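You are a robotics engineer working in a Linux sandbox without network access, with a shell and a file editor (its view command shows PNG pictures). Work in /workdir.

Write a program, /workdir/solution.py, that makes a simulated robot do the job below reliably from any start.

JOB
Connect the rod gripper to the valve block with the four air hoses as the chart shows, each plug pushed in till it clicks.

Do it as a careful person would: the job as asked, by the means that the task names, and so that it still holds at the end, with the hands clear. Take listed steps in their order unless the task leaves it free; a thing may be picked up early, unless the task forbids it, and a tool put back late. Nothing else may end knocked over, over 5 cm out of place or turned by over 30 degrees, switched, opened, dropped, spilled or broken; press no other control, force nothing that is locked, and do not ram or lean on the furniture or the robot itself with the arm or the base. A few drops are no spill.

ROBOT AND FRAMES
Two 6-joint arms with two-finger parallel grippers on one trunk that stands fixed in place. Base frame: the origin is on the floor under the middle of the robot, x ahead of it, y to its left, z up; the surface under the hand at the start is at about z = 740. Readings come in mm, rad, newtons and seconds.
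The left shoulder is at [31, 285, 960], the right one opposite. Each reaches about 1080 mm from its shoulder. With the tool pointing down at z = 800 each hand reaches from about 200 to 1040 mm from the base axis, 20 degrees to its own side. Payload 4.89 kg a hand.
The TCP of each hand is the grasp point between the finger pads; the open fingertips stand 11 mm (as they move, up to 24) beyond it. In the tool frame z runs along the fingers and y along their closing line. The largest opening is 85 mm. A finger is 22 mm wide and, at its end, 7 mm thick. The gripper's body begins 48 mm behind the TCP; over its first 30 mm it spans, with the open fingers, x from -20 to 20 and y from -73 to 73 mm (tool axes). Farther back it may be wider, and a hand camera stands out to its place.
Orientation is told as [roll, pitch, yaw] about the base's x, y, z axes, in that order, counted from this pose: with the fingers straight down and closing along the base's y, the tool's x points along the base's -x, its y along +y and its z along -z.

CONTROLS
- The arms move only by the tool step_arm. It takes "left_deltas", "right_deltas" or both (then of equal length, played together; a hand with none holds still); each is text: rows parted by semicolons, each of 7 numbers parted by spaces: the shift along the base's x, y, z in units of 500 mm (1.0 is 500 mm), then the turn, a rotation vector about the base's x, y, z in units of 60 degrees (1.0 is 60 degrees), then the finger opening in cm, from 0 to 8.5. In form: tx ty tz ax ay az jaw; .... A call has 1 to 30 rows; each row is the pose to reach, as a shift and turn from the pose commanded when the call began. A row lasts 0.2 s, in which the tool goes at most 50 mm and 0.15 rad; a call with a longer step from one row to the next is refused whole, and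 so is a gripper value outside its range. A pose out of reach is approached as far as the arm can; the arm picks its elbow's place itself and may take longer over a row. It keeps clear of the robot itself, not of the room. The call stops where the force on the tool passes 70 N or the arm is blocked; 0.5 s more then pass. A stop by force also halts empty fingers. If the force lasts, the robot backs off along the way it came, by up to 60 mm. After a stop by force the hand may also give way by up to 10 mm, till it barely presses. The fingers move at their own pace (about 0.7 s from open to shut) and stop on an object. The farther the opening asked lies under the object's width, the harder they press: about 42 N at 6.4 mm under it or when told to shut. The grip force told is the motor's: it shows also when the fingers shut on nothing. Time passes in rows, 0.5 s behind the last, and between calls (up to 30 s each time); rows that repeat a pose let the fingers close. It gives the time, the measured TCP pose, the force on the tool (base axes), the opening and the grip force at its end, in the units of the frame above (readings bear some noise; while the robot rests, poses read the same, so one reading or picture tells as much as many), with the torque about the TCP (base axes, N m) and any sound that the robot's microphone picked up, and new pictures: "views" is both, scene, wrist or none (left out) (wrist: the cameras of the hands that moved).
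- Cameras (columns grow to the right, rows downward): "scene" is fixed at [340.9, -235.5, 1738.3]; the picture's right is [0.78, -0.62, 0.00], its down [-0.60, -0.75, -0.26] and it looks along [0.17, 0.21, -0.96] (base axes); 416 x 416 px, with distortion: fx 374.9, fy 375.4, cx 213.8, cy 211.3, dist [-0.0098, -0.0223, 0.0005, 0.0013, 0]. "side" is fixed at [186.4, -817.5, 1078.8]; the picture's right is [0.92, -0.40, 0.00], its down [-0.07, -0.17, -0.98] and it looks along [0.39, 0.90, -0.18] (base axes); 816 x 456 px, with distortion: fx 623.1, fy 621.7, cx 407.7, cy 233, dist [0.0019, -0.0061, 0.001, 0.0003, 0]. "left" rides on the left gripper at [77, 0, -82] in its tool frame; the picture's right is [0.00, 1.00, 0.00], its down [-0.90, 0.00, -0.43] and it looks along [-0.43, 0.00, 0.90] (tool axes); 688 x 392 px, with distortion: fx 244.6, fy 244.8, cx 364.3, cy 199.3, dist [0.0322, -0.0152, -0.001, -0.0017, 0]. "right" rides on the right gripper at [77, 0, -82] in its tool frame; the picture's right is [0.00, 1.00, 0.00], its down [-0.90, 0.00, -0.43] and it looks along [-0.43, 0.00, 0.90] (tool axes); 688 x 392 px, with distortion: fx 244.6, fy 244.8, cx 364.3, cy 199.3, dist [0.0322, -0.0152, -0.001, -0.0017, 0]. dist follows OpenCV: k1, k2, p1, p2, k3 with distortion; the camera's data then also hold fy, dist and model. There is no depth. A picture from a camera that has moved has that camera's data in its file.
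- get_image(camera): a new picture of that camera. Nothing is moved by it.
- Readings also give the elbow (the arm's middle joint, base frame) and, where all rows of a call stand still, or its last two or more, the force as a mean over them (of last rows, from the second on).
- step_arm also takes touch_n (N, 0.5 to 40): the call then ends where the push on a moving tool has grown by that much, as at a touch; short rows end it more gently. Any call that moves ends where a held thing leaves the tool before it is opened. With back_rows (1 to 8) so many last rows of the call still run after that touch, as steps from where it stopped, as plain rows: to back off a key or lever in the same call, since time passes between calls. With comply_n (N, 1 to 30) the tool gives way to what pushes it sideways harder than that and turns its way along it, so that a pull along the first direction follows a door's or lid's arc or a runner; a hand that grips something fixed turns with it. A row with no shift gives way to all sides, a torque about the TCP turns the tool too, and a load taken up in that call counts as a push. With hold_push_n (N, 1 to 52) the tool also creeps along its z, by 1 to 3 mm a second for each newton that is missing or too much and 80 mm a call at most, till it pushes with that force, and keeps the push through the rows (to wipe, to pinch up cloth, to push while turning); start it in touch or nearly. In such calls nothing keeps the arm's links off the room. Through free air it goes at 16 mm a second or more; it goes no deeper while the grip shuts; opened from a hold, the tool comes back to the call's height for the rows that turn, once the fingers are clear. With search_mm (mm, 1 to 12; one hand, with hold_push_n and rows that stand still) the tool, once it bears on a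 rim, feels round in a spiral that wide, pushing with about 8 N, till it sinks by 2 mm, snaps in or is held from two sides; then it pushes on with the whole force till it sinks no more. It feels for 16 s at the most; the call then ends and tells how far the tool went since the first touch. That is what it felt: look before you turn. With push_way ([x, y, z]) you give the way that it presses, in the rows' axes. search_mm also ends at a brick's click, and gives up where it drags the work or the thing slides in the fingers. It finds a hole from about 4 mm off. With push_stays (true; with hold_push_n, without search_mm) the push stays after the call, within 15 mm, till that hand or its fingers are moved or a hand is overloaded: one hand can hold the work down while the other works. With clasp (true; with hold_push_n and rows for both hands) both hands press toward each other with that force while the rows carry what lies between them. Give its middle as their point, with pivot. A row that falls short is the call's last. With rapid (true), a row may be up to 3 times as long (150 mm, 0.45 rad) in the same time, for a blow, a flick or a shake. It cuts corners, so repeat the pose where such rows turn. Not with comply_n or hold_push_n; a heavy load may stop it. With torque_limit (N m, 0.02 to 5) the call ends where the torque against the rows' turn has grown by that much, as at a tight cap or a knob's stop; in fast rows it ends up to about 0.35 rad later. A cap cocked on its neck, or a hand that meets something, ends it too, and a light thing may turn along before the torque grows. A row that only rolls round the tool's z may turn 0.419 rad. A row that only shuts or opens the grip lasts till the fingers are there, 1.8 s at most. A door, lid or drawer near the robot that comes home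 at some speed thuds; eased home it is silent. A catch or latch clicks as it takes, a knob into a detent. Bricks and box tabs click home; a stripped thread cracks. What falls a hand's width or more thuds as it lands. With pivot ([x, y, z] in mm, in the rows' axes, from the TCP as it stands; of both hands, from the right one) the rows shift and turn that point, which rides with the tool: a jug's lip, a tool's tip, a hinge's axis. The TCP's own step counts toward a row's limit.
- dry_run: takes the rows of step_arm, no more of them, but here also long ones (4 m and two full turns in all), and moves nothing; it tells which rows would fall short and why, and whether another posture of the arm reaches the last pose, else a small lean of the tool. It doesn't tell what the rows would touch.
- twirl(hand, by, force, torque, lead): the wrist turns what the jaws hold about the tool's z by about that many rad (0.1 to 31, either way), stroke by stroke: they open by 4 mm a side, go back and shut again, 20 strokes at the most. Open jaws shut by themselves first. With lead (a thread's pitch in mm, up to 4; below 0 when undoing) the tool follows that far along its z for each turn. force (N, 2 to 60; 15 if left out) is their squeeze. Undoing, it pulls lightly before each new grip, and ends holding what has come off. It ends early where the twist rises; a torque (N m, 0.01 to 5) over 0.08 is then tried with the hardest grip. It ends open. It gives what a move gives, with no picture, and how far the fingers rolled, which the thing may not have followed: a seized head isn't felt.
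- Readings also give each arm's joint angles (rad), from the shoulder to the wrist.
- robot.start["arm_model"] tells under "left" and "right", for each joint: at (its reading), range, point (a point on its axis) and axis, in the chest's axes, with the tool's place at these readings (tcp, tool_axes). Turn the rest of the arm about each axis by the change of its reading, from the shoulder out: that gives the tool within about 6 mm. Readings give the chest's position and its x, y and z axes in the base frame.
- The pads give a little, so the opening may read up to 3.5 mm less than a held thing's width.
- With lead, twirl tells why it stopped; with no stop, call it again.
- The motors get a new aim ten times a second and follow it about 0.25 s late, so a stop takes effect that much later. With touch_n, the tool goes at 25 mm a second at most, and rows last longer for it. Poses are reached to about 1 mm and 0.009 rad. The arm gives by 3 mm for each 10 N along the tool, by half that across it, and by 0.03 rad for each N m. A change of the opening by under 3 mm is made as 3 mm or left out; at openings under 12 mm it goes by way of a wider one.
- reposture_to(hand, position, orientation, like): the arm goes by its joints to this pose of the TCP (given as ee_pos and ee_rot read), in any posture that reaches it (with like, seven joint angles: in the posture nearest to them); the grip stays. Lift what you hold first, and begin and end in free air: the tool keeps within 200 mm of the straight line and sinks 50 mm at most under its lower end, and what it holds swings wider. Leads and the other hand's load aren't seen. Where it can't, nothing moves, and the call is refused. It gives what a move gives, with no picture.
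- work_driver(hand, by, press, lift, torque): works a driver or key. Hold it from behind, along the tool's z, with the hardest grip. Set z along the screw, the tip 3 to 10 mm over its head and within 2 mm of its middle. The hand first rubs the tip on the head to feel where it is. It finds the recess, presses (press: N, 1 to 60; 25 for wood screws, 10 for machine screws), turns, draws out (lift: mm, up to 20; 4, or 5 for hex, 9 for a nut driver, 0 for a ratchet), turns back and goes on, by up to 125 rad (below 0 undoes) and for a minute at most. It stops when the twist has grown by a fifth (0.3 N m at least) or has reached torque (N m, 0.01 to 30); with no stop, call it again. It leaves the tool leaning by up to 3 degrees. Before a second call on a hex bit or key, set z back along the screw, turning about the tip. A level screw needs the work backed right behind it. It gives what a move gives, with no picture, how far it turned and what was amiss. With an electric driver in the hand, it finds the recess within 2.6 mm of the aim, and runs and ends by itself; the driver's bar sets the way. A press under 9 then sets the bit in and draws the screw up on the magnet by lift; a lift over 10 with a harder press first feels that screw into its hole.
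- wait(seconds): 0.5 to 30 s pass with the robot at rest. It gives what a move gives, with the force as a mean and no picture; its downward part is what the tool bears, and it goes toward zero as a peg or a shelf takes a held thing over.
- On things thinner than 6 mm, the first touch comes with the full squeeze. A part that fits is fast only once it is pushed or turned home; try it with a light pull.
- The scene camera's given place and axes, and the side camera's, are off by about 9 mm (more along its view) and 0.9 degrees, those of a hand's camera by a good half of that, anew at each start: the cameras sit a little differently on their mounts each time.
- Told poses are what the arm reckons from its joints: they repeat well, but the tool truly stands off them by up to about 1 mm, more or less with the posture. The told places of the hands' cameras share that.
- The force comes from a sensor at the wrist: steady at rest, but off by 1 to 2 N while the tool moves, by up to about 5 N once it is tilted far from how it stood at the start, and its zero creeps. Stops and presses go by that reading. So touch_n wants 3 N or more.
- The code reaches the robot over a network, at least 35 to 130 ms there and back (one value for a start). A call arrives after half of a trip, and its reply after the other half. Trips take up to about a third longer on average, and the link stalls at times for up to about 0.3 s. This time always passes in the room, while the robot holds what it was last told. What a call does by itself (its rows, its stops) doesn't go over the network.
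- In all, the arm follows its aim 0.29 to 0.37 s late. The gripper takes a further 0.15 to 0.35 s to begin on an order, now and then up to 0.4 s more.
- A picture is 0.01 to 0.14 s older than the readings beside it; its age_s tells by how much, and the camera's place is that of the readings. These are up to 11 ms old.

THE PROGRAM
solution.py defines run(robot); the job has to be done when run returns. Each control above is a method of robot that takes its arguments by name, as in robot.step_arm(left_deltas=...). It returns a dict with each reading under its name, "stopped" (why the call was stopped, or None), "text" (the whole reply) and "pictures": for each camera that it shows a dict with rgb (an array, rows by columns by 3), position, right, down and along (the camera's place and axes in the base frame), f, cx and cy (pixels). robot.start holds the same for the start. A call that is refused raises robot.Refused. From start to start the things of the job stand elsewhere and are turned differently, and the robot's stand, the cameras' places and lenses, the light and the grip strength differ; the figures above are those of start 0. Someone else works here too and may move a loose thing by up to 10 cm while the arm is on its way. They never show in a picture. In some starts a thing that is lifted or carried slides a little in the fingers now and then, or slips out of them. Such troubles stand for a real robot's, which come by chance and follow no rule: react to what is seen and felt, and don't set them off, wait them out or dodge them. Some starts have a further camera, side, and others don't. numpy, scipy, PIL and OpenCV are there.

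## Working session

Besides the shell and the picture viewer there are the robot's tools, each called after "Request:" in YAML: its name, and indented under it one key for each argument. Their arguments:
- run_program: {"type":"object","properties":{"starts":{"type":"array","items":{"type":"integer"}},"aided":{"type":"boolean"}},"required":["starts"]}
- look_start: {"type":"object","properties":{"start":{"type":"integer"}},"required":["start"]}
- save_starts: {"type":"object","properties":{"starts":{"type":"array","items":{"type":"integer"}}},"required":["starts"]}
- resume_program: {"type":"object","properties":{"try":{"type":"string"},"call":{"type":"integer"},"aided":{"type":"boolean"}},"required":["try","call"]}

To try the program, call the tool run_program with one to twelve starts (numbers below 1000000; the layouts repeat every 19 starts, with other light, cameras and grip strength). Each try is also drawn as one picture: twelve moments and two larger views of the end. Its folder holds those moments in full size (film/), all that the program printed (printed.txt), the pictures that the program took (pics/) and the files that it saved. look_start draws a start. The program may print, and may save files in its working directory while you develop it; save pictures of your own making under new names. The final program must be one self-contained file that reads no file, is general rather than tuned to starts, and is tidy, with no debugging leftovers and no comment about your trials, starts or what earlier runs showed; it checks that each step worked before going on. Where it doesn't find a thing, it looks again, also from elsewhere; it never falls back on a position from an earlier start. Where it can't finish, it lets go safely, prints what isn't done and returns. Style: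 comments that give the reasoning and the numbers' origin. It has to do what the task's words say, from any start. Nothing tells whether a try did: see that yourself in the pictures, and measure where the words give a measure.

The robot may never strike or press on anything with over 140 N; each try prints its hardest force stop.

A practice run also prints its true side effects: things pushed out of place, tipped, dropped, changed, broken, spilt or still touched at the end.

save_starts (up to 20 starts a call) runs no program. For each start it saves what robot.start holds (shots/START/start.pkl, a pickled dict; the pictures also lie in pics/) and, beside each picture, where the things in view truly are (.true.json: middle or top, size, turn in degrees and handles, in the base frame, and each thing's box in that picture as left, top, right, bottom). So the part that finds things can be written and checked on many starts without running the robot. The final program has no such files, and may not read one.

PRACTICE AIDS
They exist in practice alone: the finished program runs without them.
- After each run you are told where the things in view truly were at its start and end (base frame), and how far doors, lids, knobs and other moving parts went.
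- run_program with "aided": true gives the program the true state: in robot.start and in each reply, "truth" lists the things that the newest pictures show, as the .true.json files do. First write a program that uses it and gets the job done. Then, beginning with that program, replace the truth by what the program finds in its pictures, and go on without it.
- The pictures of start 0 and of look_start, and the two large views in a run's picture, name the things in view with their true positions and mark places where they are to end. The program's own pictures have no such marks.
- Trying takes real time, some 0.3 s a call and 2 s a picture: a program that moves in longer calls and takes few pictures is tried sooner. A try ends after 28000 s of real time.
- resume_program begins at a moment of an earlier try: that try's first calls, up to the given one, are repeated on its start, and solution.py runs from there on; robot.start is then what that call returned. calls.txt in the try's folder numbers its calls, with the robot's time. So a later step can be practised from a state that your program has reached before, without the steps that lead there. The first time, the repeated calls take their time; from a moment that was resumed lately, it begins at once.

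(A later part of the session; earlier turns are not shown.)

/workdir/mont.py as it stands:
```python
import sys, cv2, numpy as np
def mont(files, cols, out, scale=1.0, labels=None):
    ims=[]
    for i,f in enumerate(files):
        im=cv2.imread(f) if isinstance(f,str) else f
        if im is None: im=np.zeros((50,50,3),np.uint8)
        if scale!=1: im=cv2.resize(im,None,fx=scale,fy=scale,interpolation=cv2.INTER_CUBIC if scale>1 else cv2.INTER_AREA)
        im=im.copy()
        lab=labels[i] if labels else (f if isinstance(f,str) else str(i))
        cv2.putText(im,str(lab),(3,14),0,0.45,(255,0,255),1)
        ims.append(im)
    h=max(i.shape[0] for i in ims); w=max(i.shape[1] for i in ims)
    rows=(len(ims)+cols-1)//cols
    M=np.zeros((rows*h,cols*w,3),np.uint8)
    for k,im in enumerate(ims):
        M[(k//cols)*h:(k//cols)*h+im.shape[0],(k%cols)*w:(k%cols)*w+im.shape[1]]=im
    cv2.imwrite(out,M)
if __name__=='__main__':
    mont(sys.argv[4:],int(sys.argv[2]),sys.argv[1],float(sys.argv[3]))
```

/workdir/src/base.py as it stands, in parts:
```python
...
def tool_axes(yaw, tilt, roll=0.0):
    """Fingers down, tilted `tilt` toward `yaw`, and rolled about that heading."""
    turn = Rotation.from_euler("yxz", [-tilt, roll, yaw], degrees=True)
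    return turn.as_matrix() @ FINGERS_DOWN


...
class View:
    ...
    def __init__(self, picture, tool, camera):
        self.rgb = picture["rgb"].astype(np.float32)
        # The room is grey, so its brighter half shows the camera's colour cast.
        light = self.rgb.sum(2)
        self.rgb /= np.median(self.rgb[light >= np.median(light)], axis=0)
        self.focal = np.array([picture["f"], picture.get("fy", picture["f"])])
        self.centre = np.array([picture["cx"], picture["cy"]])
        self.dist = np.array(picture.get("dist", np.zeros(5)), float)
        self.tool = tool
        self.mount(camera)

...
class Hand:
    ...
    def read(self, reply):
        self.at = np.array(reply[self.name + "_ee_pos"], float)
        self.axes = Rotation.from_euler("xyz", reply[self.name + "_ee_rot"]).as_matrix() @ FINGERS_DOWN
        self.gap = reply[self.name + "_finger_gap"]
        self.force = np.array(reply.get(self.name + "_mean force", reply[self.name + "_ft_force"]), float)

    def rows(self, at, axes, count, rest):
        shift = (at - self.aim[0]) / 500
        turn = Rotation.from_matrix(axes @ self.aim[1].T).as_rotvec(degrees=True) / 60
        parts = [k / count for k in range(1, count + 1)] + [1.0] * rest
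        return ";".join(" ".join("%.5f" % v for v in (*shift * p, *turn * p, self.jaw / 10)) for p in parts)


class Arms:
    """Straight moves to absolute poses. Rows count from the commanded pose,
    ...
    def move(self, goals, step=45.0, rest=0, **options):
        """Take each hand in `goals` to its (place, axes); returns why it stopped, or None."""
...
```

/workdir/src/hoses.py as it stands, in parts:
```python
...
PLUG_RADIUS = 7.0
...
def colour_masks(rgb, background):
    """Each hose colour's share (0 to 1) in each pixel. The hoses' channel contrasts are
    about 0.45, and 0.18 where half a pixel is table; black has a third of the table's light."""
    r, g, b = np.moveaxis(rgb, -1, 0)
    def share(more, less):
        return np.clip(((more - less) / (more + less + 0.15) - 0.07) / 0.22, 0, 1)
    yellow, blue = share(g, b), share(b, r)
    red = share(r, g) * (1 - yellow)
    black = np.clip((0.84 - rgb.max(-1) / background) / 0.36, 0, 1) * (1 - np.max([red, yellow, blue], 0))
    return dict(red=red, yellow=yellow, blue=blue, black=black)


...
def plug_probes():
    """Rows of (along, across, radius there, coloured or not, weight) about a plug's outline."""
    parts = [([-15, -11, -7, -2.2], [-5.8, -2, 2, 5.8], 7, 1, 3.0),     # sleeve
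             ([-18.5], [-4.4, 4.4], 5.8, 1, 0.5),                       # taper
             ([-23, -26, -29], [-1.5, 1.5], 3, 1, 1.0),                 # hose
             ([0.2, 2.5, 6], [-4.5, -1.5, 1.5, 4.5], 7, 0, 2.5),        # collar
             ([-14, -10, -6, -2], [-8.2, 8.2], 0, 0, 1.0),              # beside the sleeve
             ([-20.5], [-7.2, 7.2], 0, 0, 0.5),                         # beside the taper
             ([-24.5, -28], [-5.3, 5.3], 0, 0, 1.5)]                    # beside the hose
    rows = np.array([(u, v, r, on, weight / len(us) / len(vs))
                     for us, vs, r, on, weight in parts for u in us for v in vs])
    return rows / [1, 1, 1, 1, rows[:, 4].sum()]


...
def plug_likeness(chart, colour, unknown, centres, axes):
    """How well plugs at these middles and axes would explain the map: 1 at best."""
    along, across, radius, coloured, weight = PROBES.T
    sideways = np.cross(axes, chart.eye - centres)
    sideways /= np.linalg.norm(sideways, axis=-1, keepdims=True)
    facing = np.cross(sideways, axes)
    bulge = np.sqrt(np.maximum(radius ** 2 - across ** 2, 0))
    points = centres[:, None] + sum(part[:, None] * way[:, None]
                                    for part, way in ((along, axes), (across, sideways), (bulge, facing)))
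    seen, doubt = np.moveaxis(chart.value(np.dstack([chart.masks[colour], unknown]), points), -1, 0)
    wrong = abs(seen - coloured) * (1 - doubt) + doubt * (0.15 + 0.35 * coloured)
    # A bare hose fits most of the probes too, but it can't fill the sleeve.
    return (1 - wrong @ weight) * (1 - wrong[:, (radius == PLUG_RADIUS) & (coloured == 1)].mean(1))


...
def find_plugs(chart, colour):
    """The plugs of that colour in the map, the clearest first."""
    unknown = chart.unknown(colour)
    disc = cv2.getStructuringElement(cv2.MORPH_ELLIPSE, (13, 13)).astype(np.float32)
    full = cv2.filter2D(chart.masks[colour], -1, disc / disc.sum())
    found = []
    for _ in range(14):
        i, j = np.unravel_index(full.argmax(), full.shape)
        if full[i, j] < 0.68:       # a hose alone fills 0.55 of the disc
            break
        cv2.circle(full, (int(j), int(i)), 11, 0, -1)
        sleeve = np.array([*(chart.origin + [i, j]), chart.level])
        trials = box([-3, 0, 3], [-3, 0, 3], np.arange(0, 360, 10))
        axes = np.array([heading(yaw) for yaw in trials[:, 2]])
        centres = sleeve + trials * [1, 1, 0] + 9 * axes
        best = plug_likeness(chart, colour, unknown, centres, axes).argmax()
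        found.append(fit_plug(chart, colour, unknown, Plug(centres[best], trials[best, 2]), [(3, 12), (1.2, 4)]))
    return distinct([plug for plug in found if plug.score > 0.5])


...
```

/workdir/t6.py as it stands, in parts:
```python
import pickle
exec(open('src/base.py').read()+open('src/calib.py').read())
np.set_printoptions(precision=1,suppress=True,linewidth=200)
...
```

```bash
cd /workdir && python3 - <<'E'
s=open('src/base.py').read()
s=s.replace("""        self.rgb = picture["rgb"].astype(np.float32)
        # The room is grey, so its brighter half shows the camera's colour cast.
        light = self.rgb.sum(2)
        self.rgb /= np.median(self.rgb[light >= np.median(light)], axis=0)
""","""        # The grey room (the brighter half) and the dark fingers (the darkest eighth)
        # show the camera's colour cast; they are mapped to 1 and 0.2 in every channel.
        raw = picture["rgb"].astype(np.float32)
        light = raw.sum(2)
        grey = np.median(raw[light >= np.median(light)], axis=0)
        dark = np.median(raw[light <= np.percentile(light, 12)], axis=0)
        self.rgb = np.maximum(0.2 + 0.8 * (raw - dark) / np.maximum(grey - dark, 1), 0.02)
""")
open('src/base.py','w').write(s)
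s=open('src/hoses.py').read()
s=s.replace("""    about 0.45, and 0.18 where half a pixel is table; black has a third of the table's light.\"\"\"""","""    about 0.45, and 0.18 where half a pixel is table. Black has at most half of the table's
    light, and shadows have two thirds at least.\"\"\"""")
s=s.replace("np.clip((0.84 - rgb.max(-1) / background) / 0.36, 0, 1)","np.clip((0.68 - rgb.max(-1) / background) / 0.2, 0, 1)")
s=s.replace("""    # A bare hose fits most of the probes too, but it can't fill the sleeve.
    return (1 - wrong @ weight) * (1 - wrong[:, (radius == PLUG_RADIUS) & (coloured == 1)].mean(1))
""","""    # Most probes also fit a bare hose, which can't fill the sleeve, or a sleeve
    # taken crosswise, which has no hose behind it.
    sleeve, hose = (1 - wrong[:, (radius == r) & (coloured == 1)].mean(1) for r in (7, 3))
    return (1 - wrong @ weight) * sleeve * (0.5 + 0.5 * hose)
""")
s=s.replace("([-23, -26, -29], [-1.5, 1.5], 3, 1, 1.0), ","([-24, -28, -32], [-1.2, 1.2], 3, 1, 1.0), ")
s=s.replace("[-5.8, -2, 2, 5.8]","[-5.5, -2, 2, 5.5]")
s=s.replace("if plug.score > 0.5])","if plug.score > 0.45])")
open('src/hoses.py','w').write(s)
E
python3 t7.py
```

```text
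0.6647486686706543
red 57 0.92 [-0.9 -0.1 -0.1] [0.8 0.6 2.1]
yellow 49 0.91 [-1.1 -0.   2.1] [0.9 1.  2.4]
blue 64 0.93 [-0.7 -0.1 -0.8] [0.9 0.7 2.2]
black 71 0.93 [-1.4  0.4 -3.3] [1.  1.2 4.1]
```

View /workdir/v/a.png

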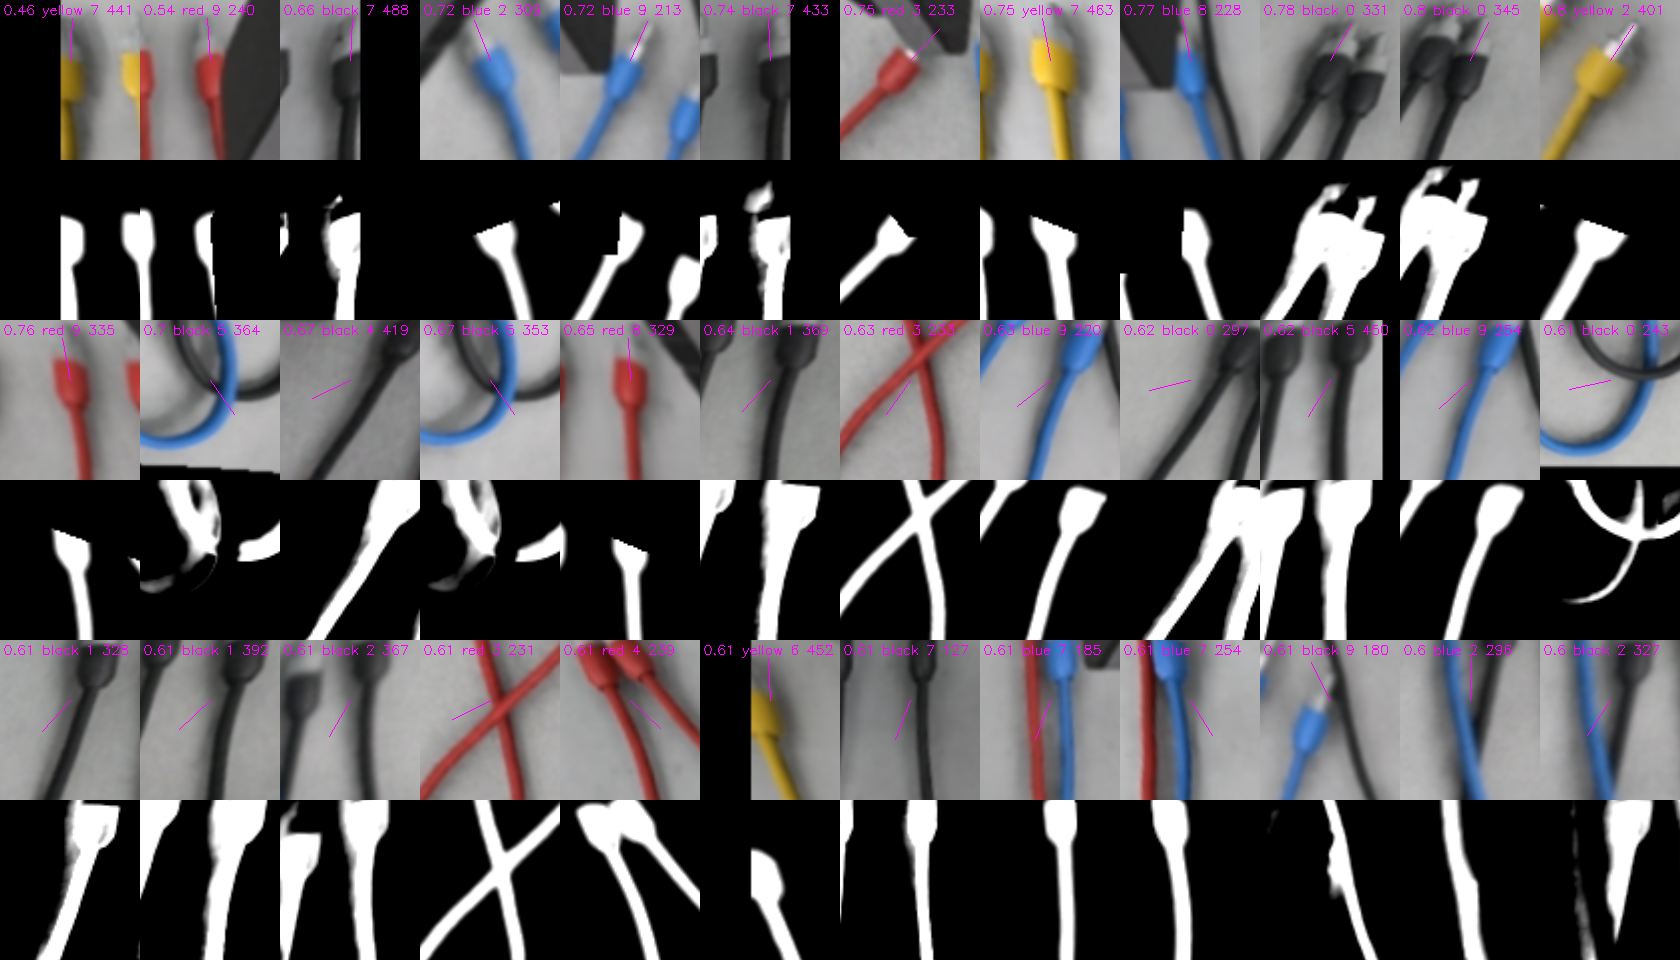

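```bash
cd /workdir && df -h . | tail -1; ls runs/006_start0/pics | head -8; python3 - <<'E'
import pickle,json,numpy as np,glob
S=pickle.load(open('shots/0/start.pkl','rb'))
m=S['arm_model']['right']
print([j['range'] for j in (m['joints'] if isinstance(m,dict) and 'joints' in m else m)])
for s in range(19):
    T=json.load(open(f'shots/{s}/pics/000_scene.true.json')); T=T if isinstance(T,list) else T['things']
    ch=[t['centre'] for t in T if 'chart' in t['name']]
    Y=sorted([t['centre'][:2] for t in T if t['name']=='yellow hose plug'],key=lambda c:c[1])
    B=sorted([t['centre'][:2] for t in T if t['name']=='black hose plug'],key=lambda c:-c[1])
    f=lambda P,y:(P[0],int(np.hypot(P[0][0]+58-31,P[0][1]-y))) if P else None
    print(s,ch[0][:2] if ch else None,f(Y,-285),f(B,285))
E
```

```text
/dev/vda        252G  1.8G   80G   3% /
000_left.json
000_left.png
000_right.json
000_right.png
000_scene.json
000_scene.png
000_side.json
000_side.pngTraceback (most recent call last):
  File "<stdin>", line 4, in <module>
TypeError: string indices must be integers, not 'str'
```

```bash
cd /workdir && ls runs/006_start0/pics | sed -n 9,16p; python3 - <<'E'
import pickle,json,numpy as np,glob
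S=pickle.load(open('shots/0/start.pkl','rb'))
m=S['arm_model']['right']
print(str(m)[:900])
for s in range(19):
    T=json.load(open(f'shots/{s}/pics/000_scene.true.json')); T=T if isinstance(T,list) else T['things']
    ch=[t['centre'] for t in T if 'chart' in t['name']]
    Y=sorted([t['centre'][:2] for t in T if t['name']=='yellow hose plug'],key=lambda c:c[1])
    B=sorted([t['centre'][:2] for t in T if t['name']=='black hose plug'],key=lambda c:-c[1])
    f=lambda P,y:(P[0],int(np.hypot(P[0][0]+58-31,P[0][1]-y))) if P else None
    print(s,ch[0][:2] if ch else None,f(Y,-285),f(B,285))
E
```

```text
002_left.json
002_left.png
003_right.json
003_right.png
006_left.json
006_left.png
007_right.json
007_right.png
{'at': [-0.14242, 0.21537, 0.0, 1.59034, 1.80676, 1.57341, -0.14207], 'range': [[-2.96706, 2.96706], [-1.65806, 1.95477], [0.0, 0.0], [0.03491, 2.86234], [-1.15192, 4.76475], [-2.96706, 2.96706], [-3.05433, 3.05433]], 'point': [[60.0, -420.0, 0.0], [79.6, -283.4, 0.0], [79.6, -283.4, 0.0], [150.9, -426.0, 415.2], [528.3, -480.1, 324.0], [546.3, -354.3, 324.0], [645.3, -368.8, 224.1]], 'axis': [[0.0, 0.0, 1.0], [0.1419, 0.9899, 0.0], [0.0, 0.0, 0.0], [0.1419, 0.9899, 0.0], [-0.1419, -0.9899, 0.0], [-0.9899, 0.1419, -0.001], [0.0006, -0.0028, -1.0]], 'slides': [False, False, False, False, False, False, False], 'tcp': [645.4, -369.2, 82.0], 'tool_axes': [[-1.0, 0.0003, -0.0006], [0.0003, 1.0, -0.0028], [0.0006, -0.0028, -1.0]]}
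0 [896.0, -37.0] ([623.0, 176.0], 796) ([582.0, -194.0], 774)
1 [890.0, 65.0] ([512.0, 84.0], 653) ([515.0, -229.0], 746)
2 [799.0, -80.0] ([458.0, 105.0], 622) ([391.0, -200.0], 640)
3 [846.0, 98.0] ([473.0, 256.0], 736) ([434.0, -38.0], 562)
4 [825.0, -82.0] ([505.0, 148.0], 685) ([605.0, -242.0], 822)
5 [829.0, -58.0] ([522.0, 130.0], 688) ([520.0, -198.0], 729)
6 [807.0, 158.0] ([551.0, 352.0], 860) ([404.0, -81.0], 565)
7 [787.0, -28.0] ([504.0, 209.0], 725) ([487.0, -209.0], 712)
8 [776.0, -10.0] ([488.0, 210.0], 714) ([509.0, 8.0], 603)
9 None ([532.0, 98.0], 677) ([601.0, -96.0], 734)
10 [791.0, 232.0] ([453.0, 271.0], 734) ([421.0, -66.0], 569)
11 [835.0, 207.0] ([511.0, 305.0], 798) ([561.0, -133.0], 721)
12 [928.0, -49.0] ([669.0, 264.0], 886) ([517.0, -169.0], 708)
13 None ([663.0, 91.0], 785) ([553.0, -241.0], 782)
14 [788.0, -109.0] ([434.0, 121.0], 614) ([432.0, -181.0], 654)
15 [833.0, 90.0] ([645.0, 321.0], 904) ([655.0, -193.0], 832)
16 [807.0, -10.0] ([574.0, 241.0], 798) ([517.0, -223.0], 744)
17 [838.0, -57.0] ([489.0, 121.0], 656) ([568.0, -286.0], 824)
18 [960.0, -85.0] ([611.0, 120.0], 755) ([699.0, -333.0], 953)
```

```bash
cd /workdir && cat src/base.py > solution.py && cat >> solution.py <<'E'
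def run(robot):
    A=Arms(robot);L,R=A.hands
    A.move({R:([400,-600,1000],None)})
    for at,ax in (([500,-100,800],tool_axes(0,15)),([690,-333,767],tool_axes(0,15)),([720,-333,900],tool_axes(0,-12)),([500,100,800],tool_axes(170,15))):
        r=robot.dry_run(left_deltas=L.rows(np.array(at),ax,1,0))
        print({k:v for k,v in r.items() if k!='pictures'})
    print(A.move({L:([500,0,950],None)}))
    print(A.move({L:([800,-333,950],None)},rest=2),L.at)
    L.aim=(L.at,L.axes)
    r=robot.step_arm(left_deltas=L.rows(np.array([500,0,950]),tool_axes(0,0),12,2));print(r['text'])
E
```

```text
(no output)
```

Request:
run_program:
  starts: [2]

```text
start 2: the program ran to its end; ended at 10 s after 8 calls; force stops 0; side effects: none; picture: runs/007_start2/film.png
truly, at the start (base frame, mm): blue air hose middle [320.0, -156.0, 746.0]; blue hose plug middle [438.0, -115.0, 747.0], turned -62.0 degrees; blue hose plug middle [460.0, -150.0, 747.0], turned -63.0 degrees; yellow air hose middle [364.0, 203.0, 743.0]; yellow hose plug middle [484.0, 139.0, 747.0], turned -127.0 degrees; yellow hose plug middle [458.0, 105.0, 747.0], turned -127.0 degrees; red air hose middle [308.0, -8.0, 743.0]; red hose plug middle [439.0, 28.0, 747.0], turned -84.0 degrees; red hose plug middle [444.0, -14.0, 747.0], turned -84.0 degrees; black air hose middle [266.0, -218.0, 743.0]; black hose plug middle [391.0, -200.0, 747.0], turned -95.0 degrees; black hose plug middle [408.0, -233.0, 747.0], turned -90.0 degrees; hose chart middle [799.0, -80.0, 928.0], turned -86.0 degrees
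truly, at the end (base frame, mm): blue air hose middle [320.0, -156.0, 746.0]; blue hose plug middle [438.0, -115.0, 747.0], turned -62.0 degrees; blue hose plug middle [460.0, -150.0, 747.0], turned -63.0 degrees; yellow air hose middle [364.0, 203.0, 743.0]; yellow hose plug middle [484.0, 139.0, 747.0], turned -127.0 degrees; yellow hose plug middle [458.0, 105.0, 747.0], turned -127.0 degrees; red air hose middle [308.0, -8.0, 743.0]; red hose plug middle [439.0, 28.0, 747.0], turned -84.0 degrees; red hose plug middle [444.0, -14.0, 747.0], turned -84.0 degrees; black air hose middle [266.0, -218.0, 743.0]; black hose plug middle [391.0, -200.0, 747.0], turned -95.0 degrees; black hose plug middle [408.0, -233.0, 747.0], turned -90.0 degrees; hose chart middle [799.0, -80.0, 928.0], turned -86.0 degrees
{'stopped': None, 'text': 'every row is in reach', 'every row is in reach': ''}
{'stopped': None, 'text': 'left hand would fall short: row 1 (row 1: joint 3 at its end (1 is at the shoulder); short by 22.0 mm and 0.0 rad; no clear posture reaches the last pose from here; it does with the tool turned by [-0.506, 0.0, -0.14] rad about the base axes)', 'left hand would fall short': 'row 1 (row 1: joint 3 at its end (1 is at the shoulder); short by 22.0 mm and 0.0 rad; no clear posture reaches the last pose from here; it does with the tool turned by [-0.506, 0.0, -0.14] rad about the base axes)'}
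{'stopped': None, 'text': 'left hand would fall short: row 1 (row 1: joint 3 at its end (1 is at the shoulder); short by 150.0 mm and 0.052 rad; no clear posture reaches the last pose from here)', 'left hand would fall short': 'row 1 (row 1: joint 3 at its end (1 is at the shoulder); short by 150.0 mm and 0.052 rad; no clear posture reaches the last pose from here)'}
{'stopped': None, 'text': 'left hand would fall short: row 1 (row 1: joint 6 at its end (1 is at the shoulder); short by 22.0 mm and 0.262 rad; another posture of the arm reaches the last pose)', 'left hand would fall short': 'row 1 (row 1: joint 6 at its end (1 is at the shoulder); short by 22.0 mm and 0.262 rad; another posture of the arm reaches the last pose)'}
None
None [ 691.7 -212.5  949.8]
time: 10.3
left_ee_pos: [500.4, 0.2, 950.0]
left_ee_rot: [0.0, 0.0, -0.002]
left_ft_force: [0.3, -0.2, 0.0]
left_mean force: [-0.03, 0.09, -0.13]
left_torque: [0.03, 0.05, -0.01]
left_finger_gap: 85.1
left_grasp_force: 0.1
left_joint angles: [0.539, 0.335, 0.0, 1.682, 2.018, 1.571, 0.539]
left_elbow: [175.9, 342.0, 1361.0]
right_ee_pos: [400.2, -599.9, 1000.1]
right_ee_rot: [0.002, 0.0, 0.0]
right_ft_force: [-0.2, 0.0, -0.4]
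right_mean force: [-0.04, 0.05, -0.31]
right_torque: [-0.01, -0.01, 0.01]
right_finger_gap: 85.1
right_grasp_force: 0.0
right_joint angles: [-0.843, -0.26, 0.0, 2.166, 1.904, 1.571, -0.841]
right_elbow: [-8.0, -334.0, 1371.0]
left joints allow a turn about the tool's z of: [3.491, -2.443]
chest position: [0.1, 0.1, 959.9]
chest axes: [[1.0, 0.0, 0.0], [0.0, 1.0, 0.0], [0.0, 0.0, 1.0]]
```

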